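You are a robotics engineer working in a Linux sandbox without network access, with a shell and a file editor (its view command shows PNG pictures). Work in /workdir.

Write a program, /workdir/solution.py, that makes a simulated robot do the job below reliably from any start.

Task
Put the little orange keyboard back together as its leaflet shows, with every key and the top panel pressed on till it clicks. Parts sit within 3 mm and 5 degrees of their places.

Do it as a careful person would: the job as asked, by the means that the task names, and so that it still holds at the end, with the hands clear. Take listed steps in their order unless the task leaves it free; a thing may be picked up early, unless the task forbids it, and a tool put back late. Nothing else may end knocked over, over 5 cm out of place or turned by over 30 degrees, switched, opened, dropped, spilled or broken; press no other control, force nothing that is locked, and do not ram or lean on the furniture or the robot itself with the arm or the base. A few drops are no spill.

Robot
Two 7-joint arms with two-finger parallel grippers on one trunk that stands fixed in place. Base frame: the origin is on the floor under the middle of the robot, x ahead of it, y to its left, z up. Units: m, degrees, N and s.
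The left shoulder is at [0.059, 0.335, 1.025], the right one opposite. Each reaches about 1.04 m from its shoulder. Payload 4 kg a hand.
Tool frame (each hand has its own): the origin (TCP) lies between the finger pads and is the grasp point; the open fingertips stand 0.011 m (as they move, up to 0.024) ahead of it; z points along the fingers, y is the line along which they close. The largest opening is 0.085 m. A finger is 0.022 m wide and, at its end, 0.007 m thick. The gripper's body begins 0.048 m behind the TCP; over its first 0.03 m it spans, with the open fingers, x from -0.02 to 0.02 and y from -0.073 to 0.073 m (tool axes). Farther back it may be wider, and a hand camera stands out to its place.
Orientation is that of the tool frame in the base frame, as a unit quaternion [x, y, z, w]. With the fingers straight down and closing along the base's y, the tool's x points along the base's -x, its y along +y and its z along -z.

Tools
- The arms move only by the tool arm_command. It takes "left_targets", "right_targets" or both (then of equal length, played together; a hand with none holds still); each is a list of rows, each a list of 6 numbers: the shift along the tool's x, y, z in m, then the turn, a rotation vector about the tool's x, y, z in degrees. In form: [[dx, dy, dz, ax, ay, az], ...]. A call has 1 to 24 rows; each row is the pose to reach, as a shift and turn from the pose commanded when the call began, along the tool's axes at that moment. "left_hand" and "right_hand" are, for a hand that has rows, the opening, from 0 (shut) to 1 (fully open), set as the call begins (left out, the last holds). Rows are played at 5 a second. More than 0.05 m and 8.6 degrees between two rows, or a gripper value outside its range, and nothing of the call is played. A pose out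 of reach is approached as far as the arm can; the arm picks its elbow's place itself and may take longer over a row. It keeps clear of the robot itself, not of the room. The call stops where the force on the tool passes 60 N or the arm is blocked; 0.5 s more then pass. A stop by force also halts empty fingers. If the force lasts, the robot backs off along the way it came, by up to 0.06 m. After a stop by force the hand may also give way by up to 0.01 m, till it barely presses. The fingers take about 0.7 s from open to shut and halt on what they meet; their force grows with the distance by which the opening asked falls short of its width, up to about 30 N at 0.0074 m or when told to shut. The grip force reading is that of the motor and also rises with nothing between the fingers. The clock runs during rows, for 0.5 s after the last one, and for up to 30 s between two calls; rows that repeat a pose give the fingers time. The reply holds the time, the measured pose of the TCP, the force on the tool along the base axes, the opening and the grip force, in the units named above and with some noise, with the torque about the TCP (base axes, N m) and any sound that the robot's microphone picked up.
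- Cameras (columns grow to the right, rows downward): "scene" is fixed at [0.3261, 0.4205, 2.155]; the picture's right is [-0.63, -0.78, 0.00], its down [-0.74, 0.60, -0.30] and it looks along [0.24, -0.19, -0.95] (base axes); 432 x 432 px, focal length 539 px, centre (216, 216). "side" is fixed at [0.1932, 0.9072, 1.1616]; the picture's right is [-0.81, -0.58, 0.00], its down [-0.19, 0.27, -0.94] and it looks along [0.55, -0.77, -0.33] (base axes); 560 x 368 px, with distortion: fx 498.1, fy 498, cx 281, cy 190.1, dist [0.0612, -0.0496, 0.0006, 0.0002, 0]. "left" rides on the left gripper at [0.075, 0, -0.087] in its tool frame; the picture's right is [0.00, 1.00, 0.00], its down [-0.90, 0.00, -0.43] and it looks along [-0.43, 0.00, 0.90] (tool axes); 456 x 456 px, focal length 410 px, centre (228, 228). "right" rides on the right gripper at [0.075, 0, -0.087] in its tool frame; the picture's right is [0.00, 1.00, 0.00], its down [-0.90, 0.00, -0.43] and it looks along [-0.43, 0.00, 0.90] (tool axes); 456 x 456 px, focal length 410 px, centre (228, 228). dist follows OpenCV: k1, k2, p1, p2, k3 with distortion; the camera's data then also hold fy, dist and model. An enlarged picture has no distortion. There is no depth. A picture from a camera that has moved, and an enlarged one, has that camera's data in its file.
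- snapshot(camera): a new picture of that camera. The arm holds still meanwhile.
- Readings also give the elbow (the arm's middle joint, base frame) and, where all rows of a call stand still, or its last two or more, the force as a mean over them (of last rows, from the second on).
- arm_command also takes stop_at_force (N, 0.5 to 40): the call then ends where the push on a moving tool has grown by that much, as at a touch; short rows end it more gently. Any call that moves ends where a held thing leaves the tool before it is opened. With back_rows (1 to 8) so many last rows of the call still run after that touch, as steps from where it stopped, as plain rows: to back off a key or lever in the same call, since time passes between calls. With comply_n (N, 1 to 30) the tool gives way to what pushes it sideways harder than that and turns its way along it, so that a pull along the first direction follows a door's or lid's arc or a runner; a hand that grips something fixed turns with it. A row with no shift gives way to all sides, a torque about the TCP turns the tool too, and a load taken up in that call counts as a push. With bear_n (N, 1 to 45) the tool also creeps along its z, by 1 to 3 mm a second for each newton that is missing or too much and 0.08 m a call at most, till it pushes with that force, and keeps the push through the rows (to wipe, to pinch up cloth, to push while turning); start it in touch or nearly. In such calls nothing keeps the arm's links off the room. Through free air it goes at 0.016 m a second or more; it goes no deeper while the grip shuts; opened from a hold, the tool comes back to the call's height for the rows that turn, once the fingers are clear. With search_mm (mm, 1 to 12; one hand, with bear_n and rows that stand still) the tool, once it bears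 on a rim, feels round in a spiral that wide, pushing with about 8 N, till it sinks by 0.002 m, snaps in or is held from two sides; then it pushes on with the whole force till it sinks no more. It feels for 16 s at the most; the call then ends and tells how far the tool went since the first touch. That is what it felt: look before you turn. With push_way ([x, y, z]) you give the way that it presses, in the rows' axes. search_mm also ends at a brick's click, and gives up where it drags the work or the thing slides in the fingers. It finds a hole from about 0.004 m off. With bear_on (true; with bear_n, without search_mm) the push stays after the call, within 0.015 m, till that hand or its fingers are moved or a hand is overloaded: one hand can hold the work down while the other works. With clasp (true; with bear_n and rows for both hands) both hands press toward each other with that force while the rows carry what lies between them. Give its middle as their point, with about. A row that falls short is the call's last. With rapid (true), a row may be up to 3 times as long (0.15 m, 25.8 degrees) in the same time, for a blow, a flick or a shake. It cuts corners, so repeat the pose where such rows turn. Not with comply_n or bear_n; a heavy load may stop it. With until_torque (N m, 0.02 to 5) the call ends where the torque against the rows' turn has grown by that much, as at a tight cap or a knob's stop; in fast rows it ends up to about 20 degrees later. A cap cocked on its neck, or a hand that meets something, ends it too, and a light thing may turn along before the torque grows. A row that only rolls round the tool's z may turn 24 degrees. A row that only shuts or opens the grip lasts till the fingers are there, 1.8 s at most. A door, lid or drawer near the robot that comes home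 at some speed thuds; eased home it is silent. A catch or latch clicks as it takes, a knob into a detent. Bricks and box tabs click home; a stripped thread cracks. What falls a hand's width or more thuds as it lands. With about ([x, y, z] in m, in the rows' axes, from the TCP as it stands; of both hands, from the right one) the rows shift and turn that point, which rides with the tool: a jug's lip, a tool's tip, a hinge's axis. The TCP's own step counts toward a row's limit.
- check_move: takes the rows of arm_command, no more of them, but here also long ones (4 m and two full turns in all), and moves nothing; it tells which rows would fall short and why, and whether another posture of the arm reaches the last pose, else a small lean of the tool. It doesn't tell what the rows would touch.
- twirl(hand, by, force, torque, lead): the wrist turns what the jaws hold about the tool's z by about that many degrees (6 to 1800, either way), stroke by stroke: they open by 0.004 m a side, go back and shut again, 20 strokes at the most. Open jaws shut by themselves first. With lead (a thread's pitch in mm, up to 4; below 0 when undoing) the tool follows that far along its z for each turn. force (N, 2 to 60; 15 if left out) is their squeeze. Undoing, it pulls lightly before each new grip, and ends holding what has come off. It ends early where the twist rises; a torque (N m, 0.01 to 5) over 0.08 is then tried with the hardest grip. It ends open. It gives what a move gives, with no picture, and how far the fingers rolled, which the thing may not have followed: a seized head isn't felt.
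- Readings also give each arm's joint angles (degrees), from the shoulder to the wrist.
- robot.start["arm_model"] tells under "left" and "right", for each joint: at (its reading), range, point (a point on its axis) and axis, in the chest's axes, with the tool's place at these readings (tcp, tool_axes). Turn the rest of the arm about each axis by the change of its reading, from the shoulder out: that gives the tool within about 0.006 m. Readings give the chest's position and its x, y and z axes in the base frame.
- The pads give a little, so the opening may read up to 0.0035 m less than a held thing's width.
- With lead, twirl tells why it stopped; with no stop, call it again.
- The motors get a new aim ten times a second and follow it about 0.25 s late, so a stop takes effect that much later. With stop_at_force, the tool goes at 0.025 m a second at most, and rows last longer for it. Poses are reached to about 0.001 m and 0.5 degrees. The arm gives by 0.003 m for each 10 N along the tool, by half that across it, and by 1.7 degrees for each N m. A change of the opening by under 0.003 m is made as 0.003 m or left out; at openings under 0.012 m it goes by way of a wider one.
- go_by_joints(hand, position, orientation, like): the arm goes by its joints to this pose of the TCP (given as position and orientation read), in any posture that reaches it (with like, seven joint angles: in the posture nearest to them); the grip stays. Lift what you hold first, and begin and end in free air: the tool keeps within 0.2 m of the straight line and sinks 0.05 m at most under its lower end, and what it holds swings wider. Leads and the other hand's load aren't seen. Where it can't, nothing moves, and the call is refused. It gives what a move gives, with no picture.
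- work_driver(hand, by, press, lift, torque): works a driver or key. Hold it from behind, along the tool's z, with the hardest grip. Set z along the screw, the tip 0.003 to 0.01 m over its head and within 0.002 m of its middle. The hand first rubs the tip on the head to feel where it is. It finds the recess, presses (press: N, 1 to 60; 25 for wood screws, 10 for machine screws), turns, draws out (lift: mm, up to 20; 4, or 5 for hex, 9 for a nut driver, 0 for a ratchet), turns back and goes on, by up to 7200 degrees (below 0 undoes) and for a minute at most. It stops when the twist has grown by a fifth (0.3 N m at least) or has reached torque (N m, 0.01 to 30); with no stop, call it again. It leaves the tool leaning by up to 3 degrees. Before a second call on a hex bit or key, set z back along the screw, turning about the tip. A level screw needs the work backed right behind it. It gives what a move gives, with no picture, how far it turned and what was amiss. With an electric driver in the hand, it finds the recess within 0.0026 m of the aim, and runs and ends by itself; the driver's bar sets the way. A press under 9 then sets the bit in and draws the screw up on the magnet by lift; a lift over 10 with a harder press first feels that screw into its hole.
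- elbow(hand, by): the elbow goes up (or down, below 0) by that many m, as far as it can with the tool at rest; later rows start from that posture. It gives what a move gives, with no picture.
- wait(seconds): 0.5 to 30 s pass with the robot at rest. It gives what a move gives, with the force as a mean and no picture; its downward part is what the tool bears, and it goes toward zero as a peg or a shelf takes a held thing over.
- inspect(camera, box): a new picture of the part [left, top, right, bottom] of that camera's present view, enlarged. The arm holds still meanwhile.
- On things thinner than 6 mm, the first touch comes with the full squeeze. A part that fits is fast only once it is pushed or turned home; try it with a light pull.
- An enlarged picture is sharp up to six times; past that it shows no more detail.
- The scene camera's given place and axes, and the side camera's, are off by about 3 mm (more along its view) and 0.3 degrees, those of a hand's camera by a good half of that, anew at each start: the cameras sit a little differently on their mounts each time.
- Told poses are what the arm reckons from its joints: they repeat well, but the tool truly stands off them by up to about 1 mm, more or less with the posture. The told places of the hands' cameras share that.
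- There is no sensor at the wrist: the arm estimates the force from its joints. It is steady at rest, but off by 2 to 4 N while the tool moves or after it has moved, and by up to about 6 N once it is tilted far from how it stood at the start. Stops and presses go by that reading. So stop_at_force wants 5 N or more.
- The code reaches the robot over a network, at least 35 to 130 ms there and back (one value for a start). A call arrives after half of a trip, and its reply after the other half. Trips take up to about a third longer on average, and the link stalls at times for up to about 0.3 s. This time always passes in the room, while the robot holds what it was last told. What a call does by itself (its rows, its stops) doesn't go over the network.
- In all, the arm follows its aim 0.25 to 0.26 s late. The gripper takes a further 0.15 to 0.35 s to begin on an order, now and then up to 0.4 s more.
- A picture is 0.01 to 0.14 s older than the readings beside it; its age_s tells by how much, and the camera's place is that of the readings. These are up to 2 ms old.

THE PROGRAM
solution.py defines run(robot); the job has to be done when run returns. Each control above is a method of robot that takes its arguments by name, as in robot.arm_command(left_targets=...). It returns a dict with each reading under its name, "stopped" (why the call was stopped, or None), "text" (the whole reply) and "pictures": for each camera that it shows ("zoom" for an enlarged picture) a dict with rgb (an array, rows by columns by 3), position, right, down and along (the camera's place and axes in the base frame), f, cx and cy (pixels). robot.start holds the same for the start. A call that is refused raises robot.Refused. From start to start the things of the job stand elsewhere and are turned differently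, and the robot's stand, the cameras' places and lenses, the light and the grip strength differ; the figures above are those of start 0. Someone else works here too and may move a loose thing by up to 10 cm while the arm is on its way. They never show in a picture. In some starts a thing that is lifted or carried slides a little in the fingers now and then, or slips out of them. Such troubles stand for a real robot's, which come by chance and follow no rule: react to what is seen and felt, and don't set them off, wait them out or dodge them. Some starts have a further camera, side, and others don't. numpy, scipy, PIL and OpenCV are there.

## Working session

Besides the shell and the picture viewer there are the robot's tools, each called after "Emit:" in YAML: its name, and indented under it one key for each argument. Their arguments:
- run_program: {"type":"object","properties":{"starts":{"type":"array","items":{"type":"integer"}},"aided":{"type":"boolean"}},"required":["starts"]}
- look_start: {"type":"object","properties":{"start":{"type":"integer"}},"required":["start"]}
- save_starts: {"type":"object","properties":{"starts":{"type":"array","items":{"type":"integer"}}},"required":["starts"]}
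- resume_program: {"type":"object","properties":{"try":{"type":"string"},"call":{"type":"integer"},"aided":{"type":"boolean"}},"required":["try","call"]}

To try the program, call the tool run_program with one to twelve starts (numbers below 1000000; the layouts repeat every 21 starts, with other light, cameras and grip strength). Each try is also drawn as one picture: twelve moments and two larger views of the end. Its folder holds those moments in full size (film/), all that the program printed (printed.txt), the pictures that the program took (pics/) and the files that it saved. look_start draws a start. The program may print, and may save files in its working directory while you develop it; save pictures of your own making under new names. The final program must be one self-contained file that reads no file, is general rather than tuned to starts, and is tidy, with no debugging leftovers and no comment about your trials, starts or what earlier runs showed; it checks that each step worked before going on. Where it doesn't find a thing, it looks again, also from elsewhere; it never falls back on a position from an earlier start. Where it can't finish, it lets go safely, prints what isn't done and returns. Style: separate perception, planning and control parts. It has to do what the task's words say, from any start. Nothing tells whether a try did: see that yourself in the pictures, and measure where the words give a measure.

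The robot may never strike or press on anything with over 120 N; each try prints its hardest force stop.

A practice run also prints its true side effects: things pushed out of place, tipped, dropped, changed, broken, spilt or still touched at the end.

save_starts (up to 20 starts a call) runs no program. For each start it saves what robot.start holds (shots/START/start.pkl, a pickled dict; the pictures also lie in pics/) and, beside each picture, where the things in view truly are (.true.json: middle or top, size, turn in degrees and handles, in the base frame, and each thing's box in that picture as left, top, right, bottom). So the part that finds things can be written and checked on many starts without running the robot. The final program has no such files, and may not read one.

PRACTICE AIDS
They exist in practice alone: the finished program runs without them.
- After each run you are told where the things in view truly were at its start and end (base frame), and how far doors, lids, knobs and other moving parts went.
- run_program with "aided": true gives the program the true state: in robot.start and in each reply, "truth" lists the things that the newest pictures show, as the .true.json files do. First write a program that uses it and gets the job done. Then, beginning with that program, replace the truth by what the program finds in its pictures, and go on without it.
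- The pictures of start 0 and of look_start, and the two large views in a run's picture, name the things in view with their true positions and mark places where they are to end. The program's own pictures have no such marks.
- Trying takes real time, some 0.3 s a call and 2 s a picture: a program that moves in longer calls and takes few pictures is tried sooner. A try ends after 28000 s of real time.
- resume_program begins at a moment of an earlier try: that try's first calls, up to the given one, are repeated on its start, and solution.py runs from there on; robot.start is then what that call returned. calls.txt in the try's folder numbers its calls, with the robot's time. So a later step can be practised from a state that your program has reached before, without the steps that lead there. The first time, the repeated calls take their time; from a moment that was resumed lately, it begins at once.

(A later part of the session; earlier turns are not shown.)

```bash
cd /workdir; cat src/32_strays.py src/35_bench.py
```

```text
class Stray(Thing):
    """A part that lies anyhow, or close upon others. It is known by all of its edges."""


def rolls(shape, step=45):
    return (0,) if shape.kind == "panel" else range(0, 360, step)


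def level_axes(shape, pose):
    """Axes at a part's middle, given in its own: x along it and y level."""
    middle = inverse(shape.attitude())
    return middle @ turn("x", -roll_of(pose @ middle))


def unexplained_edges(view, z, known):
    """A plan of a level with the sharp edges that no known thing accounts for.

    Each cell holds the edge's strength times the cosine and the sine of twice its angle.
    """
    explained = np.zeros(view.free.shape, np.uint8)
    for thing in known:
        others = bodies(other for other in known if other is not thing)
        pixels, along, _ = Edges(view, thing.shape.all_round, thing.pose, others).lay(thing.pose)
        dashes = np.stack([pixels - 2.5 * along, pixels + 2.5 * along], axis=1)
        cv2.polylines(explained, dashes.round().astype(np.int32), False, 1, 4)
    fine = Plan(view, z, 3)
    colours = sample(view.smooth, fine.pixels)
    change = np.gradient(colours, axis=1) - 1j * np.gradient(colours, axis=0)
    square = (change ** 2).sum(2) / (cv2.GaussianBlur(colours.mean(2), (0, 0), 4) + 60) ** 2
    contrast = np.sqrt(np.abs(square)) + 1e-6
    sharp = contrast - cv2.morphologyEx(contrast, cv2.MORPH_OPEN, np.ones((5, 5), np.uint8))
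    field = square / contrast ** 2 * sharp / (sharp + 0.05) * fine.lay_out(1 - explained)
    field = cv2.GaussianBlur(np.dstack([field.real, field.imag]).astype(np.float32), (0, 0), 1.8)
    return cv2.resize(field, None, fx=1 / 3, fy=1 / 3, interpolation=cv2.INTER_AREA)


@functools.lru_cache(maxsize=None)
def edge_stencils(shape):
    """For each roll and yaw of a part: that pose, with its top at zero, and its edges as they show from above."""
    radius = int(np.linalg.norm(shape.high - shape.low) / 2 / Plan.CELL) + 2
    found = []
    for roll in rolls(shape, 45 if shape.colour == "black" else 90):
        laid = shape.moved(shape.attitude(roll))
        keep = ~hidden_by(laid.points, np.array([0, 0, 0.3]), [(laid, np.eye(4))])
        keep &= (np.abs(laid.tangents[:, 2]) < 0.8) & (laid.points[:, 2] > laid.low[2] + 2 * MM)
        weights = np.bincount(laid.numbers[keep])[laid.numbers[keep]] ** -0.3
        for yaw in range(0, 360, 4):
            to_complex = np.array([1, 1j, 0]) * np.exp(1j * np.radians(yaw))
            cells = (laid.points[keep] @ to_complex / Plan.CELL + radius * (1 + 1j)).round()
            stencil = np.zeros((2 * radius + 1,) * 2, np.complex64)
            np.add.at(stencil, (cells.real.astype(int), cells.imag.astype(int)),
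                      weights / weights.sum() * (laid.tangents[keep] @ to_complex) ** 2)
            found.append((flat(0, 0, -laid.high[2], yaw) @ shape.attitude(roll), (stencil.real, stencil.imag)))
    return found


def stray_guesses(view, shape, table_z, known, most=7):
    """Distinct poses at which a part would account for edges that are left over in a view."""
    peaks = []
    for z in table_z + np.array([14, 30, 46]) * MM:
        origin, field = Plan(view, z).origin, cv2.split(unexplained_edges(view, z, known))
        for pose, stencils in edge_stencils(shape):
            scores = sum(cv2.filter2D(layer, -1, weights, borderType=cv2.BORDER_CONSTANT)
                         for layer, weights in zip(field, stencils))
            cell = np.unravel_index(scores.argmax(), scores.shape)
            peaks.append((scores[cell], shift(*(origin + np.array(cell) * Plan.CELL), z) @ pose))
    guesses, taken = [], []
    for _, pose in sorted(peaks, key=lambda peak: -peak[0]):
        ends = view.project(apply(pose @ inverse(shape.attitude()), [(-0.04, 0, 0), (0.04, 0, 0)]))
        if len(guesses) < most and all(np.abs(ends - other).max() > 9 for other in taken):
            guesses.append(pose)
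            taken += [ends, ends[::-1]]
    return guesses


def find_stray(views, shape, table_z, known, likely=()):
    """A part of this shape that lies anyhow among the known things, as the views show it; or None.

    likely are poses that are worth a try.
    """
    def fit(guess):
        seen = fit_pose(views, shape, guess, per_axis(8, 6, 12, 15, 12, 4), per_axis(8, 5, 12, 0, 12, 3),
                        bodies(known), level_axes(shape, guess))
        points = apply(seen.pose, shape.points)
        gap = min(clearance(points, known), points[:, 2].min() - table_z) / MM
        seen.evidence -= len(views) * (8 * max(-gap - 2.5, 0) + 5 * (gap > 4))
        if not shape.is_key and (seen.support < 0.85 or 50 < abs(roll_of(seen.pose)) < 125):
            seen.evidence = min(seen.evidence, seen.support)      # edge on, it would fit any straight line
        return seen

    for view in views:
        roughs = [fit(guess) for guess in [*likely, *stray_guesses(view, shape, table_z, known)]]
        log('   rough', view.n, shape.kind, [(round(f.support, 2), round(f.evidence)) for f in roughs])  #DBG
        fits = []
        for rough in sorted(roughs, key=lambda thing: -thing.evidence)[:3]:
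            middle = rough.pose @ level_axes(shape, rough.pose)
            fits += [rough] + [fit(middle @ turn("z", about) @ shape.attitude(roll))
                               for about in (0, 180) for roll in rolls(shape)]
            best = max(fits, key=lambda thing: thing.evidence)
            log('   stray', shape.kind, best.pose[:3, 3] * 1000, 'ypr', np.array([yaw_of(best.pose), pitch_of(best.pose), roll_of(best.pose)]), best.support, best.evidence)  #DBG
            if best.support > 0.85 and best.evidence > 12 * len(views):
                break
        if best.support > 0.78 and best.evidence > 10 * len(views):
            return Stray(shape, best.pose, best.support, best.share_in_view, best.evidence)
    return None


class Ground:
    """A map of where the table has shown nothing but its bare top and the things of the job."""

    CELL = 4 * MM
    ORIGIN = WORK_MIDDLE - (0.4, 0.8)

    def __init__(self):
        self.open = np.zeros((200, 400), bool)

    def add(self, view, table_z, things):
        mask = colour_masks(view, table_z)["bare"]
        for thing in things:
            mask |= silhouette(view, thing.shape, thing.pose, 5)
        cells = self.ORIGIN + np.moveaxis(np.indices(self.open.shape), 0, -1) * self.CELL
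        pixels = view.project(np.dstack([cells, np.full(self.open.shape, table_z)]))
        self.open |= view.shows(pixels) & (sample(mask.astype(np.float32), pixels) > 0.5)

    def room(self, points, things=()):
        """How far each point is from whatever isn't bare table; of the job's things, only the given ones count."""
        free = cv2.morphologyEx(self.open.astype(np.uint8), cv2.MORPH_CLOSE, np.ones((3, 3), np.uint8))
        for thing in things:
            corners = (thing.shape.corners(thing.pose)[:, :2] - self.ORIGIN)[:, ::-1] / self.CELL
            cv2.fillConvexPoly(free, cv2.convexHull(corners.round().astype(np.int32)), 0)
        distance = (cv2.distanceTransform(free, cv2.DIST_L2, 5) - 1) * self.CELL
        cells = ((points[..., :2] - self.ORIGIN) / self.CELL).round().astype(int).clip(0, np.array(free.shape) - 1)
        return distance[cells[..., 0], cells[..., 1]]


class Bench:
    """What is known of the table and of the things on it."""

    def __init__(self):
        self.table_z = None
        self.things = []
        self.assembly = SHAPES["case"]      # the case with the parts that are home
        self.ground = Ground()
        self.failed_grips = []              # tool poses at which a part could not be taken

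    def all_of(self, kind):
        return [thing for thing in self.things if thing.kind == kind]

    def all_but(self, thing):
        return [other for other in self.things if other is not thing]

    @property
    def case(self):
        return next(iter(self.all_of("case")), None)

    def family(self, kind):
        """The shapes that a thing of this kind can be mistaken for, with its own."""
        if kind == "case":
            return [self.assembly]
        return [SHAPES[name] for name in (WHITE_KEYS if kind in WHITE_KEYS else [kind])]

    def replace(self, old, new=None):
        self.things = self.all_but(old) + [new] * (new is not None)

    def seat(self, shape, place):
        self.assembly = self.assembly.joined(shape.moved(place))
        self.replace(self.case, Thing(self.assembly, self.case.pose))

    def measure_height(self, view):
        """Take the table's height from the size of the case in a view, if it shows there."""
        for z in USUAL_TABLE_HEIGHTS:
            for case in detect(view, z, [self.family("case")]):
                self.table_z = fit_pose([view], case.shape, case.pose, per_axis(10, 10, 30, 0.25, 0.25, 5)).pose[2, 3]
                return

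    def set_height(self, table_z):
        for thing in self.things:
            thing.pose = raised(self.rest_pose(thing), table_z - self.table_z)
        self.table_z = table_z

    def lies_on_table(self, thing):
        """Whether a thing lies on the table itself, on any of its long faces."""
        roll = roll_of(thing.pose)
        play = 6 if thing.shape.is_key else 15 if abs(roll) > 135 else 1.5
        return (thing.shape.lowest(thing.pose) - self.table_z < 6 * MM and abs(pitch_of(thing.pose)) < 5
                and abs(roll - 90 * round(roll / 90)) < play)

    def rest_pose(self, thing):
        """The pose of a thing; if it lies on the table, squared up and at the height that the table was felt."""
        if not self.lies_on_table(thing):
            return thing.pose
        pitch, roll = pitch_of(thing.pose), 90 * round(roll_of(thing.pose) / 90)
        middle = (thing.shape.low + thing.shape.high) / 2
        pose = flat(*apply(thing.pose, middle), yaw_of(thing.pose)) @ turn("y", pitch * (abs(pitch) > 1.8))
        pose = pose @ turn("x", roll) @ shift(*-middle)
        return raised(pose, self.table_z - thing.shape.lowest(pose))

    def see_again(self, view, thing):
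        """The thing as the view shows it near its last place, or None."""
        pose, spans = self.rest_pose(thing), per_axis(8, 8, 3, 0, 0, 3)
        if isinstance(thing, Stray):
            seen = fit_pose([view], thing.shape, pose, per_axis(2, 2, 1, 1.5, 0.7, 1), per_axis(3, 3, 0, 0, 0, 1),
                            bodies(self.all_but(thing)), level_axes(thing.shape, pose))
            if seen.share_in_view < 0.35:
                return thing
            return Stray(thing.shape, seen.pose, seen.support) if seen.support > 0.6 else None
        if thing.kind == "case":
            seen = fit_pose([view], thing.shape, pose, ON_TABLE, spans)
        else:
            seen = identify(view, self.family(thing.kind), pose, spans, trust=0.04)
        return seen if seen.support > (0.9 if thing.shape.colour == "white" else 0.68) else None

    def take_in(self, view):
        """Bring all that the view shows up to date."""
        for thing in list(self.things):
            if view.shows(view.project(apply(thing.pose, thing.shape.points))).mean() > 0.9:
                self.replace(thing, self.see_again(view, thing))
        families = [self.family(kind) for kind in ("case", "panel", "C key", "board", "black key")]
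        for new in detect(view, self.table_z, families, self.things):
            for old in list(self.things):
                if new.covers(old.pose[:3, 3]) or old.kind == new.kind in ("case", "panel", "board", "end key"):
                    self.replace(old)
            if new.kind == "end key" and abs(yaw_of(new.pose)) > 90:
                new.pose = new.pose @ turn("z", 180)
            self.things.append(new)
        self.ground.add(view, self.table_z, self.things)

    def see_case(self, view, place, others=(), slack=6):
        """Measure the case around one of its places; slack is how far off it may be, in mm."""
        spread = per_axis(slack, slack, min(slack, 2), 0.3, 0.3, slack / 4)
        spans = per_axis(slack, slack, 0, 0, 0, slack / 4) if slack > 1 else None
        seen = fit_pose([view], self.assembly, self.case.pose, spread, spans, others, shift(*place[:3, 3]))
        log('   case', view.n, mmdeg(inverse(self.case.pose) @ seen.pose), seen.support)  #DBG
        if seen.support > 0.6:
            self.replace(self.case, seen)
        return seen.support > 0.6

    def sort_out(self, views, wanted):
        """Go over a spot where a part has come down, in views from several sides.

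        wanted lists the kinds that are to be found there, each with poses that it is likely to have.
        """
        wanted = list(wanted)
        for thing in list(self.things):
            seen = fit_pose(views, thing.shape, self.rest_pose(thing), per_axis(5, 5, 2, 0.4, 0.4, 3),
                            per_axis(6, 6, 0, 0, 0, 4), bodies(self.all_but(thing)), level_axes(thing.shape, thing.pose))
            if seen.share_in_view > 0.6 and seen.support > {"orange": 0.6, "white": 0.85}.get(thing.shape.colour, 0.75):
                thing.pose = seen.pose
            elif seen.share_in_view > 0.6 and thing.kind != "case":
                log('   doubtful', thing.kind, thing.pose[:3, 3] * 1000, seen.support)  #DBG
                self.replace(thing)
                wanted.append((thing.kind, [thing.pose]))
        while wanted:
            found = [find_stray(views, SHAPES[kind].all_round, self.table_z, self.things, likely) for kind, likely in wanted]
            if not any(found):
                break
            best = max(filter(None, found), key=lambda stray: stray.evidence)
            kind, likely = wanted.pop(found.index(best))
            if kind == "end key" and best.pose[2, 2] > -0.5 and best.pose[:3, 0] @ [*likely, np.eye(4)][0][:3, 0] < 0:
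                best.pose = best.pose @ turn("z", 180)      # its ends look alike but from below
            self.things.append(best)
        for thing in list(self.things):
            self.replace(thing, self.classified(thing))

    def classified(self, thing):
        """The thing as an ordinary one if it lies upright and apart on the table, or else as a stray."""
        if thing.kind == "case":
            return thing
        shape = SHAPES[thing.kind]
        if (self.lies_on_table(thing) and abs(roll_of(thing.pose)) < 45 and abs(pitch_of(thing.pose)) < 1.8
                and clearance(apply(thing.pose, shape.points), self.all_but(thing)) > 4 * MM):
            return Thing(shape, thing.pose, thing.support)
        return Stray(shape.all_round, thing.pose, thing.support)

    def see_at_place(self, view, shape, place):
        """A part as it sits at or just over its place."""
        goal = self.case.pose @ place
        seen = fit_pose([view], shape, goal @ shift(z=2 * MM), per_axis(2, 2, 2, 1, 3, 2), per_axis(4, 3, 2, 0, 0, 0),
                        [(self.assembly, self.case.pose)])
        log('   at place', view.n, mmdeg(inverse(goal) @ seen.pose), seen.support)  #DBG
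        return seen


class Held:
    """A part between the fingers, where it sits there and where it came from."""

    # The ways in which it may have slid along the pads: a pitch to start from, the spread and the spans.
    SLIDES = [(0, per_axis(1, 0.5, 0.2, 0.1, 5, 0.4), per_axis(1, 0, 0, 0, 5, 0)),
              (0, per_axis(3, 0.5, 3, 0.1, 0.1, 0.4), per_axis(5, 0, 4, 0, 0, 0))]
    SLIDES += [(pitch, per_axis(8, 1, 3, 0.5, 5, 0.7), per_axis(10, 1, 4, 0, 3, 0)) for pitch in (0, -6, 6, -14, 14)]

    def __init__(self, view, shape, grip, pose, others=()):
        """The view is taken with the fingers just shut and the part still at rest, at about this pose."""
        self.shape, self.grip = SHAPES[shape.kind], grip
        guess = view.tool @ inverse(grip.tool)
        guess = raised(guess, pose[2, 3] - guess[2, 3])
        seen = fit_pose([view], shape, guess, per_axis(4, 3, 0.4, 0.3, 0.2, 1), per_axis(5, 3, 0, 0, 0, 1),
                        bodies(others), grip.axes)
        self.support, self.origin = seen.support, seen.pose if seen.support > 0.6 else guess
        self.in_hand = inverse(view.tool) @ self.origin
        log('   gripped', view.n, mmdeg(grip.tool @ self.in_hand), seen.support)  #DBG

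    def see(self, view):
        """The part as the view shows it, or None. It counts as slid only if that fits the view clearly better."""
        guess, axes = view.tool @ self.in_hand, self.grip.axes
        seen = fit_pose([view], self.shape, guess, per_axis(0.3, 0.5, 0.05, 0.05, 0.03, 0.3), axes=axes)
        to_beat = seen.support + 0.07
        for pitch, spread, spans in self.SLIDES:
            if seen.support > 0.9:
                break
            slid = fit_pose([view], self.shape, guess @ axes @ turn("y", pitch) @ inverse(axes), spread, spans, axes=axes)
            if slid.support > to_beat:
                seen, to_beat = slid, slid.support + 0.04
        log('   held', view.n, mmdeg(inverse(guess @ axes) @ seen.pose @ axes), seen.support)  #DBG
        if np.abs(mmdeg(inverse(guess @ axes) @ seen.pose @ axes)).max() > 1.3: log('   !! slid', view.n, self.shape.kind, mmdeg(inverse(guess @ axes) @ seen.pose @ axes), seen.support)  #DBG
        if seen.support < 0.55:
            return None
        self.in_hand = inverse(view.tool) @ seen.pose
        return seen
```

```bash
cd /workdir; sed -n 1,300p src/40_plan.py
```

```text
# ======================================================================================
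# Planning
# ======================================================================================

CAMERA_DOWN = 25.42     # at this tilt of the tool its camera looks straight down


def tool_at(point, heading, tilt, opening, lean=0.0):
    """The tool pose that has the fingertips' lowest edge at the point.

    The fingers point down and, by the tilt, toward the heading; the camera is on that side too.
    """
    attitude = turn("z", heading) @ turn("x", lean) @ turn("y", -tilt) @ turn("x", 180)
    return shift(*point) @ attitude @ shift(PAD_HALF, 0, -fingertip(opening))


def camera_at(x, y, z, heading=0.0, tilt=CAMERA_DOWN):
    """The tool pose that has the camera at this place."""
    attitude = tool_at((0, 0, 0), heading, tilt, 0)
    attitude[:3, 3] = 0
    return shift(x, y, z) @ attitude @ shift(*-CAMERA_MOUNT[:3, 3])


SHOULDERS = {"left": np.array([0.059, 0.335, 1.025]), "right": np.array([0.059, -0.335, 1.025])}
UPPER_ARM, FOREARM = 0.42, 0.315
STRETCH = 0.72          # the farthest that a wrist is asked to go from its shoulder
ACROSS = 0.22           # and the farthest beyond the robot's middle, where the other hand is parked
CARRY = 0.06            # parts are carried this high above the table
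HOVER = 0.08            # a part is looked at from this far above its grip
ROOM = 2.5 * MM         # the fingers keep at least this far from other things


def within_reach(hand, tools, spare=0.0):
    """Whether the arm, with its elbow up, can take all of these tool poses."""
    for tool in tools:
        wrist, side = apply(tool, (0, 0, -WRIST_BACK)), np.sign(SHOULDERS[hand][1])
        line = wrist - SHOULDERS[hand]
        length = np.linalg.norm(line)
        if not 0.3 < length < STRETCH - spare or abs(yaw_of(tool)) > 150 or -side * wrist[1] > ACROSS - spare:
            return False
        slope = np.arcsin(line[2] / length)
        slope -= np.arccos((FOREARM ** 2 + length ** 2 - UPPER_ARM ** 2) / (2 * FOREARM * length))
        forearm = np.r_[line[:2] / np.linalg.norm(line[:2]) * np.cos(slope), np.sin(slope)]
        if forearm @ tool[:3, 2] < np.cos(np.radians(108)):
            return False
    return True


class Chain:
    """The joints of an arm, from the robot's own model."""

    ELBOW_OUT = 0.39    # furniture may stand beside the shoulders, so the elbows should stay about inside of this

    def __init__(self, start, hand):
        model, chest = start["arm_model"][hand], shift(*start["chest position"])
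        chest[:3, :3] = np.transpose(start["chest axes"])
        tool = shift(*model["tcp"])
        tool[:3, :3] = Rotation.from_matrix(np.transpose(model["tool_axes"])).as_matrix()
        self.at, self.limits, self.tool = np.array(model["at"]), np.transpose(model["range"]), chest @ tool
        self.points, self.axes = apply(chest, model["point"]), np.array(model["axis"]) @ chest[:3, :3].T
        self.side = np.sign(SHOULDERS[hand][1])

    def place(self, joints):
        """The tool's pose, the elbow's position and the tool's twist per radian of each joint, at these angles."""
        turns = Rotation.from_rotvec(self.axes * np.radians(joints - self.at)[:, None]).as_matrix()
        pose, points, axes = np.eye(4), [], []
        for point, axis, matrix in zip(self.points, self.axes, turns):
            joint = shift(*(point - matrix @ point))
            joint[:3, :3] = matrix
            pose = pose @ joint
            points.append(apply(pose, point))
            axes.append(pose[:3, :3] @ axis)
        tool = pose @ self.tool
        twists = np.cross(axes, tool[:3, 3] - points) @ tool[:3, :3], axes @ tool[:3, :3]
        return tool, points[3], np.hstack(twists).T

    def postures(self, tool):
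        """Joint angles for a tool pose, with the elbow up or further inboard and the wrist bent either way."""
        def errors(joints, swivel):
            miss = untwist(inverse(tool) @ self.place(joints)[0]) * np.repeat((1e4, 2e3), 3)
            return np.r_[miss, (joints[2::2] - (swivel, 0, 0)) * (1, 0.1, 0.1)]

        found = [least_squares(errors, [1, 40, 1, 90, 1, wrist, 1], bounds=self.limits, ftol=1e-3, max_nfev=60, args=[swivel])
                 for swivel in (0, 18, 40) for wrist in (40, -40)]
        return [result.x for result in found if np.abs(result.fun[:6]).max() < 50]

    def strains(self, joints, tools):
        """How far the elbow swings out or how near a joint comes to its stop, step by step; up to 1 is easy.

        The tool goes in straight lines through the poses, with the least motion of the joints.
        """
        for start, goal in zip([self.place(joints)[0], *tools], tools):
            distance, angle = apart(start, goal)
            for share in np.linspace(0, 1, int(max(distance / 0.008, angle / 2)) + 2)[1:]:
                pose, elbow, twists = self.place(joints)
                error = untwist(inverse(pose) @ blend(start, goal, share))
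                joints = joints + np.degrees(twists.T @ np.linalg.solve(twists @ twists.T + 1e-5 * np.eye(6), error))
                free = np.minimum(joints - self.limits[0], self.limits[1] - joints)
                yield max((self.side * elbow[1] - self.ELBOW_OUT) / 0.05, *(2 - free[4:] / (25, 6, 25)), 0.5)

    def easiest(self, postures, tools):
        """The least strain with which one of these postures goes on through tool poses, and that posture."""
        return min(((max(self.strains(joints, tools)), joints) for joints in postures), default=(np.inf, None),
                   key=lambda entry: entry[0] + np.abs(entry[1][2::2]) @ (0.006, 0.001, 0.001))

    def manages(self, postures, tools, most_strain):
        return any(all(strain < most_strain for strain in self.strains(joints, tools)) for joints in postures)


@functools.lru_cache(maxsize=None)
def hand_points(opening):
    body = np.array(block(-0.022, 0.022, -0.06, 0.06, -0.08, -0.048))
    return along_lines(pair for solid in finger_solids(opening) + [body] for pair in itertools.combinations(solid, 2))


@functools.lru_cache(maxsize=None)
def foot_points(shape):
    low, high = shape.low, shape.high
    return along_lines(loop(rectangle(low[0], high[0], low[1], high[1], 4 * MM)))


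def sweep_clearance(bench, thing, poses):
    """The room around a thing as it slides through these poses. A key may be among the pegs of the case."""
    others, is_key = bench.all_but(thing), thing.shape.is_key
    points = np.vstack([apply(pose, thing.shape.points if is_key else foot_points(thing.shape)) for pose in poses])
    room = min(bench.ground.room(points).min(), clearance(points, others))
    if is_key:
        pegs = apply(bench.case.pose, bench.assembly.points)
        room = min(room, clearance(pegs, [Thing(thing.shape, pose) for pose in poses]))
    return room


class Grip:
    """A way to hold a part: axes at the fingertips, x along the pads, and the tool's tilt. Sizes in mm.

    The gap is left on either side as the fingers come down. With a skew they come down turned by
    that much, and swing the part into line as they shut. With an aside they come down beside the
    part, by that much along its y, and then go in.
    """

    def __init__(self, axes, tilt, width, cost, gap=5.5, skew=0, aside=0):
        self.axes, self.width, self.cost, self.skew, self.aside = axes, width * MM, cost, skew, aside * MM
        self.tool = self.axes @ tool_at((0, 0, 0), 0, tilt, self.width)
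        self.opening = ((width + 16 * np.sin(np.radians(abs(skew)))) / np.cos(np.radians(skew)) + 2 * gap) * MM
        self.swings = [self.axes @ turn("z", angle) @ inverse(self.axes)
                       for angle in np.linspace(0, skew, abs(skew) // 4 + 1)]


@functools.lru_cache(maxsize=None)
def grips(kind):
    """The grips that leave the fingers room at a part's place in the case, the best first."""
    if kind == "board":
        found = [Grip(shift(x * MM, 0, 3.2 * MM), tilt, 13, abs(skew) / 20 + abs(x + 20) / 30 + abs(tilt - 45) / 5, skew=skew)
                 for x in (-20, -38, 0, -55) for tilt in (45, 50) for skew in range(-55, 56, 5)]
    elif kind == "panel":
        found = [Grip(flat(0, -back * side * MM, 7.5 * MM, 90 * side), tilt, 55.6, back / 20 + abs(tilt - 42) / 8)
                 for side in (-1, 1) for back in (10, 30, 45) for tilt in (30, 35, 40, 45, 50, 55)]
    else:
        spots, height, width = ((-20, -28, -4), 14, 11) if kind == "black key" else ((-46, -56), 10.5, 22.2)
        found = [Grip(shift(x * MM, 0, height * MM), tilt, width, number + (tilt - 40) / 10 + (5.5 - gap), gap)
                 for number, x in enumerate(spots) for tilt in (40, 45, 50, 55) for gap in (5.5, 3.5)]
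    return sorted(found, key=lambda grip: grip.cost)


@functools.lru_cache(maxsize=None)
def cross_section(kind, roll, x):
    """The y and z of points within a rolled key at x from its middle; all in mm."""
    grid = np.stack(np.meshgrid(x, *[np.arange(-17, 17, 0.25)] * 2), axis=-1).reshape(-1, 3)
    return grid[SHAPES[kind].outside(apply(inverse(SHAPES[kind].attitude(roll)), grid * MM)) < 0, 1:]


def cross_grips(kind, roll, spots, headings, tilts):
    """Grips across a rolled key, at spots along it where its section is even under the pads; the best first."""
    found = []
    for x, heading, tilt, depth in itertools.product(spots, headings, tilts, (20, 17, 14.5, 12, 8.5, 5.5)):
        slope, way = np.tan(np.radians(tilt)), np.cos(np.radians(heading))
        ends = (x - way * (depth * slope + 2), x + way * min(depth / slope, 14))
        near, far = (cross_section(kind, roll, round(end)) for end in ends)
        if min(len(near), len(far)) == 0 or np.abs([near.max(0) - far.max(0), near.min(0) - far.min(0)]).max() > 1:
            continue
        level = near[:, 1].max() - depth
        across, higher = (near[near[:, 1] > level + by, 0] for by in (0, 2))
        middle, width = (across.min() + across.max()) / 2, np.ptp(across)
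        if level > near[:, 1].min() + 1.7 and width - np.ptp(higher) < 0.8:
            axes = inverse(SHAPES[kind].attitude(roll)) @ flat(x * MM, middle * MM, level * MM, heading)
            cost = abs(np.mean(ends) + 8) / 25 + abs(12 - depth) / 5
            found += [Grip(axes, tilt, width, cost + (5.5 - gap) / 1.5, gap) for gap in (5.5, 3.5, 2.5)]
    return sorted(found, key=lambda grip: grip.cost)


@functools.lru_cache(maxsize=None)
def moving_grips(kind, roll):
    """Any grips by which a key can be moved about the table."""
    half = int(SHAPES[kind].high[0] / MM)
    return cross_grips(kind, roll, np.linspace(3 - half, half - 3, half // 5), (0, 180), (12, 30, 45))


@functools.lru_cache(maxsize=None)
def tipping_grips(kind, roll):
    """The grips by which a key can be tipped onto its tail."""
    return cross_grips(kind, roll, (-16, -26, 0) if kind == "black key" else (-46, -55), (0,), (57,))


@functools.lru_cache(maxsize=None)
def rim_grips(side):
    """The grips by which the board is pinched by its faces, at one of its long edges."""
    return [Grip(shift(x * MM, 9.5 * side * MM, 0.75 * MM) @ turn("x", -90 * side) @ turn("z", heading),
                 tilt, 2, abs(x) / 20 + tilt / 10, gap=7, aside=10 * side)
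            for x in (0, -30, 30) for heading in (0, 180) for tilt in (15, 30)]


def stations(kind):
    """Where a held part pauses on its way down, as shifts from its place; at the last it is let go.

    At the first two it is clear of the pegs and of its neighbours.
    """
    heights = {"board": (34, 12, 0.5), "black key": (30, 13, 5), "panel": (22, 14, 4)}.get(kind, (30, 19, 12, 4.5))
    poses = [shift(z=height * MM) for height in heights]
    if kind == "panel":
        poses[0] = shift(x=-55 * MM) @ poses[0]
    return poses


def misfit(shape, pose, goal):
    """How far a part stands aside of its goal and above it, each at the worst corner of its base.

    A part has more play along its length, so a misfit that way counts less.
    """
    corners = shape.corners(np.eye(4))[:4]
    offsets = apply(inverse(goal) @ pose, corners) - corners
    weights = (0.6, 1) if shape.is_key else (1, 1)
    return np.linalg.norm(offsets[:, :2] * weights, axis=1).max(), offsets[:, 2].max()


def can_set(bench, hand, held, place):
    """Whether the part can be set on its pegs, the way it sits in the fingers now."""
    goal, tool = bench.case.pose @ place, inverse(held.in_hand)
    low = goal @ shift(z=2.5 * MM) @ stations(held.shape.kind)[-1] @ tool
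    return (within_reach(hand, [goal @ station @ tool for station in stations(held.shape.kind)], -0.01)
            and clearance(apply(low, hand_points(held.grip.width)), [bench.case]) > -MM)


class Pick:
    """Which hand takes a thing how, and with how much room for the fingers.

    goal is where the thing is to go, and onward are the tool's poses from the lift on.
    """

    def __init__(self, bench, thing, pose, grip, hand, about=np.eye(4)):
        self.thing, self.grip, self.hand, self.about = thing, grip, hand, about
        self.goal, self.onward = None, []
        points = np.vstack([apply(tool, hand_points(grip.opening)) for tool in (self.tool(pose, 0.012), *self.way_in(pose))])
        self.room = min(clearance(points, bench.all_but(thing)), points[:, 2].min() - bench.table_z + 4 * MM)
        if grip.skew:
            self.room = min(self.room, sweep_clearance(bench, thing, [pose @ about @ swing for swing in grip.swings]))
        if any(close(self.tool(pose), failed, 4 * MM, 4) for failed in bench.failed_grips):
            self.room = min(self.room, 0) - MM
        self.merit = min(self.room, 2 * ROOM) / MM - grip.cost

    def tool(self, pose, above=0.0):
        """The tool's pose at the thing, or on the way down to it."""
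        pose = pose @ shift(y=self.grip.aside * (above > 0)) @ self.about @ self.grip.swings[-1]
        return shift(*above * (pose @ self.grip.axes)[:3, 2]) @ pose @ self.grip.tool

    def way_in(self, pose):
        """The tool's last poses on its way to the thing."""
        return [self.tool(pose, 0.5 * MM)] * bool(self.grip.aside) + [self.tool(pose)]


def way_over(start, end):
    """The poses by which a held part goes from one to the other; it is turned only once it is under way."""
    return [shift(*(end - start)[:3, 3] / 2) @ start] * int(apart(start, end)[1] > 30) + [end]


def carrying(start, end, lift=CARRY):
    """About the tool's poses as it carries a part from one to the other, lifting it by that much."""
    return [raised(start, lift), *way_over(raised(start, lift), raised(end, CARRY)), end]


def hands_at(tool, spare=0.0):
    """The hands that can come down to this tool pose, the nearer first."""
    hands = sorted(SHOULDERS, key=lambda hand: np.linalg.norm(SHOULDERS[hand] - tool[:3, 3]))
    return [hand for hand in hands if within_reach(hand, (tool, raised(tool, HOVER)), spare)]


def ways_round(kind):
    return [np.eye(4), turn("z", 180)] if kind == "board" else [np.eye(4)]


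def lies_at_place(bench, thing, place):
    """Whether a loose part has come to lie at a place of the case, ready to be pressed home."""
    return any(np.all(np.less(misfit(thing.shape, thing.pose, bench.case.pose @ place @ way), (1.5 * MM, 3 * MM)))
               for way in ways_round(thing.kind))


def can_place(hand, grip, goal, kind, spare=0.0):
    """Whether a hand can set a part on its goal in the case with this grip."""
    return within_reach(hand, [goal @ station @ grip.tool for station in stations(kind)], spare)
```

```bash
cd /workdir; sed -n 301,570p src/40_plan.py
```

```text
def plan_pick(bench, thing, place, pose=None, spare=0.0):
    """The best way to take a thing to a place of the case, as it lies or if it lay at the pose; or None."""
    pose = bench.rest_pose(thing) if pose is None else pose
    best = None
    for grip, about in itertools.product(grips(thing.kind), ways_round(thing.kind)) if pose[2, 2] > 0.9 else ():
        if best and best.merit > 2 * ROOM / MM - grip.cost:
            break
        for hand, way in itertools.product(hands_at(pose @ about @ grip.swings[-1] @ grip.tool, spare), ways_round(thing.kind)):
            if can_place(hand, grip, bench.case.pose @ place @ way, thing.kind):
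                pick = Pick(bench, thing, pose, grip, hand, about)
                pick.goal = place @ way
                pick.onward = carrying(pick.tool(pose), bench.case.pose @ pick.goal @ grip.tool)
                best = pick if best is None or pick.merit > best.merit else best
                break
    return best


def roomy_picks(bench, thing, pose, choices, spare=0.0, room=0.5 * ROOM, about=np.eye(4)):
    """The ways to take a thing by one of these grips that leave the fingers that much room, the best first."""
    picks = [Pick(bench, thing, pose, grip, hand, about)
             for grip in choices for hand in hands_at(pose @ about @ grip.tool, spare)]
    return sorted((pick for pick in picks if pick.room > room), key=lambda pick: -pick.merit)


def rim_picks(bench, board, pose, side, spare=0.0):
    """The ways to pinch a rim of a board that isn't upright. If it lies on its domes, a finger goes under the rim."""
    roll = side * roll_of(pose) % 360
    tipping = hinge(4.5 * side * MM, 8.2 * MM, -side * max(roll - 135, 0))
    return roomy_picks(bench, board, pose, rim_grips(side), spare, ROOM, tipping) if 40 < roll < 190 else []


def nearest_roll(pose):
    return 90 * round(roll_of(pose) / 90) % 360


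def lies_handy(bench, thing, pose, place):
    """Whether a part at this pose could well be taken to its place or, if it is toppled, be turned over."""
    if nearest_roll(pose) == 0:
        picks = [plan_pick(bench, thing, place, pose, spare=0.02)]
    elif thing.shape.is_key:
        picks = roomy_picks(bench, thing, pose, tipping_grips(thing.kind, nearest_roll(pose))[:1], spare=0.02)
    else:
        return any(rim_picks(bench, thing, pose, side, spare=0.03) for side in (-1, 1))
    return any(pick and pick.room > 2 * ROOM for pick in picks)


def can_be_moved(bench, key, pose):
    """Whether the fingers would have room around a key that lay at this pose."""
    return bool(roomy_picks(bench, key, pose, moving_grips(key.kind, nearest_roll(pose)), room=0.7 * ROOM))


def table_spots(bench):
    return np.array([(x, y, bench.table_z) for x in np.arange(0.54, 0.85, 0.02) for y in np.arange(-0.5, 0.7, 0.02)])


def can_sweep(hand, tools):
    """Whether an arm can go in straight lines through these tool poses without its wrist swinging far out."""
    between = (blend(*pair, share) for pair in zip(tools, tools[1:]) for share in (0.25, 0.5, 0.75))
    return (within_reach(hand, tools[1:], spare=0.01) and within_reach(hand, between)
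            and all(abs(apply(tool, (0, 0, -WRIST_BACK))[1]) < 0.56 for tool in tools[1:]))


class Layout:
    """The other free poses on the table for a part with a certain roll, the handiest first.

    With the arms' chains given, a toppled key counts as handy only where righting it is easy on an arm.
    """

    def __init__(self, bench, thing, roll, place, chains=None):
        self.bench, self.thing, self.place, self.chains = bench, thing, place, chains
        self.handy, self.awkward = {}, []
        attitude, spots = thing.shape.attitude(roll), table_spots(bench)
        corners = thing.shape.corners(attitude)
        (x0, y0, z0), (x1, y1, _) = corners.min(0), corners.max(0)
        feet, found = along_lines(loop(rectangle(x0, x1, y0, y1, 0))), []
        for yaw in range(-180, 180, 30):
            pose = flat(0, 0, -thing.shape.lowest(attitude), yaw) @ attitude
            gaps = bench.ground.room(spots[:, None] + apply(turn("z", yaw), feet), bench.all_but(thing)).min(1)
            costs = abs(yaw_of(pose)) / 20 + np.linalg.norm(spots - thing.pose[:3, 3], axis=1) / 0.1
            costs -= np.minimum(gaps, 0.025) / (4 * MM)
            found += [(cost, shift(*spot) @ pose) for cost, spot, gap in zip(costs, spots, gaps) if gap > 0.012]
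        self.poses = [pose for _, pose in sorted(found, key=lambda entry: entry[0]) if not close(pose, thing.pose, 0.04, 20)]

    def can_be_righted(self, pose):
        if not any(close(pose, other, 0.07, 20) for other in self.awkward):
            if plan_righting(self.bench, self.thing, pose, self.place, self.chains, most_strain=1.3):
                return True
            self.awkward.append(pose)
        return False

    def is_handy(self, number):
        pose = self.poses[number]
        if number not in self.handy:
            toppled = self.chains and self.thing.shape.is_key and nearest_roll(pose)
            self.handy[number] = (lies_handy(self.bench, self.thing, pose, self.place)
                                  and (not toppled or self.can_be_righted(pose)))
        return self.handy[number]

    def best(self, hand, start, tool, opening, any_will_do=False):
        """Where to lay the part, which a hand at the start holds with this tool pose; or None."""
        for number, pose in enumerate(self.poses):
            end = pose @ tool
            if ((any_will_do or self.handy.get(number, True)) and can_sweep(hand, [start, raised(end, CARRY), end])
                    and clearance(apply(end, hand_points(opening)), self.bench.all_but(self.thing)) > 2 * ROOM
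                    and (any_will_do or self.is_handy(number))):
                return pose
        return None


def plan_move(bench, thing, place, chains, anyhow=False):
    """A way to lay a key where it is handy for going to its place or, failing that, anywhere free; or None.

    It is taken by two faces or, if anyhow will do, also by two edges and with the fingers grazing other things.
    """
    pose, picks = bench.rest_pose(thing), []
    for roll in rolls(thing.shape, 15 if anyhow else 90):
        if abs(wrap(roll - roll_of(pose))) < (35 if anyhow else 55):
            choices = moving_grips(thing.kind, roll)
            picks += [(pick, roll) for pick in roomy_picks(bench, thing, pose, choices, room=-MM if anyhow else 0.5 * ROOM)]
    distinct, layouts = {}, functools.lru_cache(lambda roll: Layout(bench, thing, roll, place, chains))
    for pick, roll in sorted(picks, key=lambda entry: -entry[0].merit):
        distinct.setdefault((pick.hand, *pick.grip.tool[:3, 2].round(2)), (pick, roll))
    for anywhere in (anyhow, True):
        for pick, roll in distinct.values():
            tool = pick.tool(pose)
            pick.goal = layouts(roll).best(pick.hand, raised(tool, CARRY), pick.grip.tool, pick.grip.opening, anywhere)
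            if pick.goal is not None:
                pick.onward = carrying(tool, pick.goal @ pick.grip.tool)
                return pick
    return None


def plan_flip(bench, board, place):
    """A way to pinch an overturned board and to stand it on edge so that it comes down upright; or None."""
    pose, layout = bench.rest_pose(board), Layout(bench, board, 0, place)
    picks = [(pick, side) for side in (-1, 1) for pick in rim_picks(bench, board, pose, side)]
    for anywhere, (pick, side) in itertools.product((False, True), sorted(picks, key=lambda entry: -entry[0].merit)):
        tool, on_edge = pick.tool(pose), raised(hinge(-16 * side * MM, 0, 45 * side), 5 * MM)
        laid = layout.best(pick.hand, raised(tool, CARRY), on_edge @ pick.grip.tool, pick.grip.opening, anywhere)
        if laid is not None:
            pick.goal = laid @ on_edge
            pick.onward = carrying(tool, pick.goal @ pick.grip.tool)
            return pick
    return None


def ways_to_right(bench, pick, pose, place):
    """For each heading, a way to stand a toppled key on its tail, take it anew a quarter turn on and lay it down.

    Each is the standing pose, the second grip, the pose to lay it in and the tool's poses.
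    """
    thing, spots, roll = pick.thing, table_spots(bench), nearest_roll(pose)
    half, side = thing.shape.high[0], -1 if roll == 270 else 1
    second, layout = tipping_grips(thing.kind, (roll - 90 * side) % 360)[0], Layout(bench, thing, roll - 90 * side, place)
    gaps = np.minimum(bench.ground.room(spots, bench.all_but(thing)), bench.ground.room(spots) - 0.02).clip(0, 0.05)
    order = np.argsort(0.05 * np.linalg.norm(spots - pose[:3, 3], axis=1) - gaps)
    for anywhere, heading in itertools.product((False, True), (0, -20, 20, -45, 45, -90, 90)):
        for spot in spots[order][gaps[order] > 0.022]:
            standing = flat(*spot, heading + 45 * side) @ shift(z=half) @ turn("y", 90) @ thing.shape.attitude(roll)
            tools = carrying(pick.tool(pose), standing @ pick.grip.tool, CARRY + half) + [standing @ second.tool]
            over = raised(tools[-1], CARRY)
            if within_reach(pick.hand, tools[-3:] + [over], spare=0.015) and can_sweep(pick.hand, tools):
                laid = layout.best(pick.hand, over, second.tool, second.opening, anywhere)
                if laid is not None:
                    yield standing, second, laid, tools + carrying(tools[-1], laid @ second.tool)
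                break


def plan_righting(bench, thing, pose, place, chains, most_strain=1.6):
    """A way to turn a key that lies toppled at the pose by a quarter, and that is easy on the arm; or None.

    Gives the pick, whose goal is the standing pose, the second grip and the pose to lay it in.
    """
    for pick in roomy_picks(bench, thing, pose, tipping_grips(thing.kind, nearest_roll(pose)))[:1]:
        chain, tool = chains[pick.hand], pick.tool(pose)
        postures = chain.postures(pick.tool(pose, HOVER))
        for pick.goal, second, laid, pick.onward in ways_to_right(bench, pick, pose, place):
            if chain.manages(postures, [tool, *pick.onward], most_strain):
                return pick, second, laid
    return None


def plan_touch(axes, opening, hands, ends=()):
    """A hand and its tool pose for touching down at the axes, and sliding on to the ends; or None."""
    for tilt, hand in itertools.product((30, 40, 48, 55), hands):
        tools = [pose @ tool_at((0, 0, 0), 0, tilt, opening) for pose in (axes, raised(axes, 0.05), *ends)]
        if within_reach(hand, tools, spare=0.005):
            return hand, tools[0]
    return None


def press_spots(kind):
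    """Where to press a part home, in its own axes: first where that should do, then over each of its pegs."""
    spots = {"black key": [(-6, 0, 25.9), (18, 0, 25.9), (-32, 0, 25.9)],
             "panel": [(8, 2, 16.5), (8, 78, 16.5), (-16, -78, 16.5)]}.get(kind, [(-46, 0, 16), (60, 0, 16)])
    return [shift(*np.array(spot) * MM) for spot in spots]


def drag_hold(thing, pose):
    """How a thing is slid: the axes at which the fingertips touch it, their opening and the force they bear down with.

    They don't bear on the case, but hook over its back edge.
    """
    if thing.shape.is_key:
        middle = apply(pose, (thing.shape.low + thing.shape.high) / 2)
        top = middle[2] + cross_section(thing.kind, round(roll_of(pose)), 0)[:, 1].max() * MM
        return flat(*middle[:2], top, yaw_of(pose)), 0.0, 9
    spot, opening, force = {"board": (flat(0, 0, 11 * MM, 90), 0.06, 14), "panel": (shift(-13 * MM, 0, 16.5 * MM), 0.06, 20),
                            "case": (shift(92.5 * MM, 0, DECK_Z * MM), 0.075, 0)}[thing.kind]
    return pose @ spot, opening, force


def drag_ways(axes, cell, hooked):
    """Shifts on a grid along the axes, the shortest first; each as its ways, straight or round a corner."""
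    for x, y in sorted(itertools.product(range(-14, 4), range(-12, 13)), key=np.linalg.norm)[1:]:
        ahead, aside = (turn("z", yaw_of(axes))[:3, :2] * (x, y) * cell).T
        if not hooked:
            yield [[ahead + aside], [aside, ahead], [ahead, aside]]
        elif abs(y) < -0.3 * x:
            yield [[ahead + aside]]


def plan_drag(bench, thing, is_good, cell):
    """The shortest clear way to slide a thing to a pose that is good, as a hand, its tool pose and shifts; or None.

    A key may lie anyhow and anywhere; other things have to lie upright on the table.
    """
    def clear_way(legs):
        corners = np.cumsum([np.zeros(3), *legs], axis=0)
        ends = [shift(*corner) @ axes for corner in corners] + [axes @ shift(x=0.02)] * (force == 0)
        touch = plan_touch(axes, opening, hands, ends)
        steps = [shift(*point) for point in along_lines(zip(corners, corners[1:]))]
        if touch and sweep_clearance(bench, thing, [step @ pose for step in steps]) > on_the_way:
            fingers = np.vstack([apply(step @ touch[1], hand_points(opening)) for step in steps[::2]])
            return (*touch, legs) if clearance(fingers, bench.all_but(thing)) > 0 else None
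        return None

    pose = bench.rest_pose(thing)
    if not thing.shape.is_key and (nearest_roll(pose) or not bench.lies_on_table(thing)):
        return None
    axes, opening, force = drag_hold(thing, pose)
    axes = axes @ turn("z", 180 * (abs(yaw_of(axes)) > 90))
    hands = sorted(SHOULDERS, key=lambda hand: np.linalg.norm(SHOULDERS[hand] - axes[:3, 3]))
    at_the_end = -1.3 * MM if thing.shape.is_key else 2 * ROOM
    on_the_way = min(at_the_end, sweep_clearance(bench, thing, [pose]) - MM)
    for ways in drag_ways(axes, cell, hooked=force == 0):
        end = shift(*sum(ways[0])) @ pose
        if sweep_clearance(bench, thing, [end]) > at_the_end:
            way = next(filter(None, map(clear_way, ways)), None)
            if way and is_good(end):
                return way
    return None


def bare_spot(bench, hand):
    """A spot of the table that is well clear of everything, and the tool pose that touches it; or None."""
    middle = (bench.case.pose[:3, 3] + SHOULDERS[hand] * (0, 1, 0) + bench.case.pose[:3, 3] * (1, 0, 1)) / 2
    spots = table_spots(bench)
    for spot in sorted(spots[bench.ground.room(spots, bench.things) > 0.025], key=lambda spot: np.linalg.norm(spot - middle)):
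        tool = tool_at(spot, 0, 40, 0)
        if within_reach(hand, [tool]) and clearance(apply(raised(tool, -0.005), hand_points(0.0)), bench.things) > 0.015:
            return spot, tool
    return None
```

```bash
cd /workdir; cat src/50_control.py src/90_run.py
```

```text
# ======================================================================================
# Control
# ======================================================================================

class Trouble(Exception):
    """A step did not work out, and may be tried again."""


class Lost(Exception):
    """A thing is nowhere to be seen."""


UP = np.array([0.0, 0.0, 1.0])


class Arm:
    """One arm with its gripper and its camera."""

    def __init__(self, robot, hand):
        self.robot, self.hand, self.chain = robot, hand, Chain(robot.start, hand)
        self.mount = None       # where the camera truly sits on the hand
        self.snaps = 0          # how many parts were heard to snap on since this was cleared
        self.pops = 0           # and to come off again
        self.read(robot.start)
        if hand in robot.start["pictures"]:
            self.view(robot.start["pictures"][hand])

    def read(self, reply):
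        self.pose = shift(*reply[self.hand + "_position"])
        self.pose[:3, :3] = Rotation.from_quat(reply[self.hand + "_orientation"]).as_matrix()
        self.opening = reply[self.hand + "_gripper_width"]
        self.force = np.array(reply[self.hand + "_ft_force"])
        self.joints = np.array(reply[self.hand + "_joint angles"])
        heard = str(reply.get("heard"))
        self.snaps += heard.count("snap") + heard.count("click")
        self.pops += heard.count("pop")

    @property
    def tip(self):
        """The middle of the fingertips' lowest edge."""
        return apply(self.pose, (-PAD_HALF, 0, fingertip(self.opening)))

    def call(self, control, **arguments):
        """Run one of the robot's controls. Tells whether it ran to its end."""
        try:
            reply = control(**arguments)
        except self.robot.Refused as refusal:
            log('      refused', str(refusal)[:200])  #DBG
            return False
        self.read(reply)
        if reply.get('heard') or reply["stopped"] or 'short' in reply['text']: log('      !', reply['time'], reply.get('heard'), str(reply["stopped"])[:70], [l[:150] for l in reply['text'].splitlines() if 'short' in l])  #DBG
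        return not reply["stopped"]

    def play(self, steps, opening=None, **options):
        """Send rows to the arm; steps are poses relative to the tool."""
        rows = [untwist(step) for step in steps]
        options[self.hand + "_targets"] = [[*map(float, row[:3]), *map(float, np.degrees(row[3:]))] for row in rows]
        if opening is not None:
            options[self.hand + "_hand"] = float(np.clip(opening / WIDEST, 0, 1))
        return self.call(self.robot.arm_command, **options)

    def move(self, *goals, opening=None, stride=0.04, **options):
        """Go through the goals in straight lines, easing in and out. Tells whether nothing stopped it."""
        start, poses = self.pose, []
        for origin, goal in zip((start,) + goals, goals):
            distance, angle = apart(origin, goal)
            count = int(max(distance / stride, angle / 7))
            strides = np.ones(1) if count == 0 else np.r_[0.5, np.ones(count), 0.5, 0.15]
            poses += [blend(origin, goal, share) for share in strides.cumsum() / strides.sum()]
        for first in range(0, len(poses), 24):
            batch = poses[first:first + 24]
            if not self.play([inverse(start) @ pose for pose in batch], opening, **options):
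                return False
            start, opening = batch[-1], None
        return True

    def miss(self, goal):
        """How far the hand is from a goal; a degree counts as a millimetre."""
        distance, angle = apart(self.pose, goal)
        return max(distance, angle * MM)

    def reach(self, *goals, **options):
        """Move through free air, and make sure of having got there."""
        if not self.move(*goals, **options) or self.miss(goals[-1]) > 1.5 * MM and not self.move(goals[-1]):
            raise Trouble(f"the {self.hand} arm was stopped on its way")
        if self.miss(goals[-1]) > 4 * MM:
            raise Trouble(f"the {self.hand} arm fell short")

    def rise_to(self, level):
        if self.pose[2, 3] < level - 0.01:
            self.move(raised(self.pose, level - self.pose[2, 3]))

    def travel(self, goal, level, opening=None, onward=()):
        """Take the empty hand to the goal, with the TCP above a level on the way.

        Long ways are gone by the joints; so are short ones if the arm needs another posture for the onward poses.
        """
        def above(level):
            return raised(goal, max(level - goal[2, 3], 0))

        distance, angle = apart(self.pose, goal)
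        way = [above(level), goal, *onward]
        strain = np.inf if distance > 0.2 or angle > 40 else max(self.chain.strains(self.joints, way))
        if strain > 1:
            least, posture = self.chain.easiest(self.chain.postures(above(level + 0.04)), way)
            log('      posture', self.hand, strain, least, posture)  #DBG
            if least < strain - 0.3:
                way[0] = above(level + 0.04)
                self.rise_to(level + 0.04)
                self.call(self.robot.go_by_joints, hand=self.hand, position=way[0][:3, 3].tolist(),
                          orientation=Rotation.from_matrix(way[0][:3, :3]).as_quat().tolist(), like=posture.tolist())
        self.rise_to(level)
        if self.miss(way[0]) > 0.01 and way[0][2, 3] > goal[2, 3]:
            self.reach(way[0], goal, opening=opening)
        else:
            self.reach(goal, opening=opening)

    def park(self, level):
        self.travel(tool_at((0.47, 0.37 * self.chain.side, 1.0), 0, 0, WIDEST), level)

    def nudge(self, offset, rows=1, opening=None, **options):
        """Shift the commanded pose along the base axes, also while the tool is pressed against something."""
        local = self.pose[:3, :3].T @ offset
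        return self.play([shift(*local * (row + 1) / rows) for row in range(rows)], opening, **options)

    def set_opening(self, opening):
        self.play([np.eye(4)], opening)

    def view(self, picture):
        if self.mount is None and self.opening > 0.9 * WIDEST:
            self.mount = true_mount(picture, self.pose, self.opening)
        return View(picture, self.pose, told_mount(picture, self.pose) if self.mount is None else self.mount, self.opening)

    def look(self):
        return self.view(self.robot.snapshot(camera=self.hand)["pictures"][self.hand])

    def touch_down(self, depth):
        """Go straight down by that much at most. Tells whether the fingers came to rest on something."""
        floor = self.pose[2, 3] - depth
        for _ in range(3):
            if self.move(raised(self.pose, floor - self.pose[2, 3]), stop_at_force=6):
                return self.pose[2, 3] > floor + 2.5 * MM
            height = self.pose[2, 3]
            self.nudge(-1.5 * MM * UP)
            if height - self.pose[2, 3] < 0.9 * MM:
                return True
        return False

    @property
    def pressing_way(self):
        """The way to command so as to press straight down: under load the arm leans away from its shoulder."""
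        inward = (SHOULDERS[self.hand] - self.pose[:3, 3]) * (1, 1, 0)
        way = 0.26 * inward / np.linalg.norm(inward) - UP
        return way / np.linalg.norm(way)

    def bear(self, offset, force, rows=1):
        """Shift the tool while it bears down."""
        return self.nudge(offset, rows, bear_n=force, push_way=(self.pose[:3, :3].T @ self.pressing_way).tolist())

    def press(self, at_rest):
        """Press down in rising steps, with no push sideways, till a click is heard."""
        snaps = self.snaps
        for force, rows in ((14, 1), (24, 1), (33, 1), (41, 1), (45, 3), (45, 6), (None, 2), (None, 2)):
            felt = self.force - at_rest
            aside = felt * (1, 1, 0) * 0.2 * MM
            if self.snaps > snaps or felt[2] > 50:
                return
            if not (self.bear(aside, force, rows) if force else self.nudge(aside + 4 * MM * self.pressing_way, rows)):
                return
            log('     press', force, self.force - at_rest, self.tip * 1000)  #DBG

    def lift_off(self):
        self.nudge(-0.04 * self.pressing_way, 3)

    def drag(self, tool, legs, force):
        """Bear on a thing, which the fingertips touch at this tool pose, and slide it. Gives how far they went."""
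        self.reach(raised(tool, 0.02))
        if not self.touch_down(0.03) or self.miss(tool) > 4 * MM:
            return np.zeros(2)
        for goal in self.pose[:3, 3] + np.cumsum(legs, axis=0):
            for _ in range(3):
                rest = (goal - self.pose[:3, 3]) * (1, 1, 0)
                if self.bear(rest, force, min(int(np.linalg.norm(rest) / 0.012) + 2, 24)):
                    break
            log('     drag', self.force, self.tip * 1000)  #DBG
        return (self.pose - tool)[:2, 3]

    def rake(self, tool, leg):
        """Hook the fingers over an edge, which their tips touch at this tool pose, and draw it. Gives how far it went."""
        hooked = tool @ shift(z=0.014)
        behind = shift(*-0.007 * leg / np.linalg.norm(leg)) @ hooked
        self.reach(raised(behind, 0.025))
        if not self.move(behind, stop_at_force=7):
            return np.zeros(2)
        self.move(shift(*leg) @ hooked, stop_at_force=25)
        log('     rake', self.force, self.tip * 1000, (self.pose - hooked)[:3, 3] * 1000)  #DBG
        return (self.pose - hooked)[:2, 3]


def run(robot):
    job = Job(robot)
    try:
        job.assemble()
    except (Trouble, Lost) as trouble:
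        print(f"Not finished: {trouble}. Still to be put on: {', '.join(kind for kind, _ in job.to_do)}.")
    for kind in job.silent:
        print(f"No click was heard when a {kind} was pressed on.")
    try:
        job.clear_hands()
    except (Trouble, Lost) as trouble:
        print(f"The hands may not be clear: {trouble}.")
```

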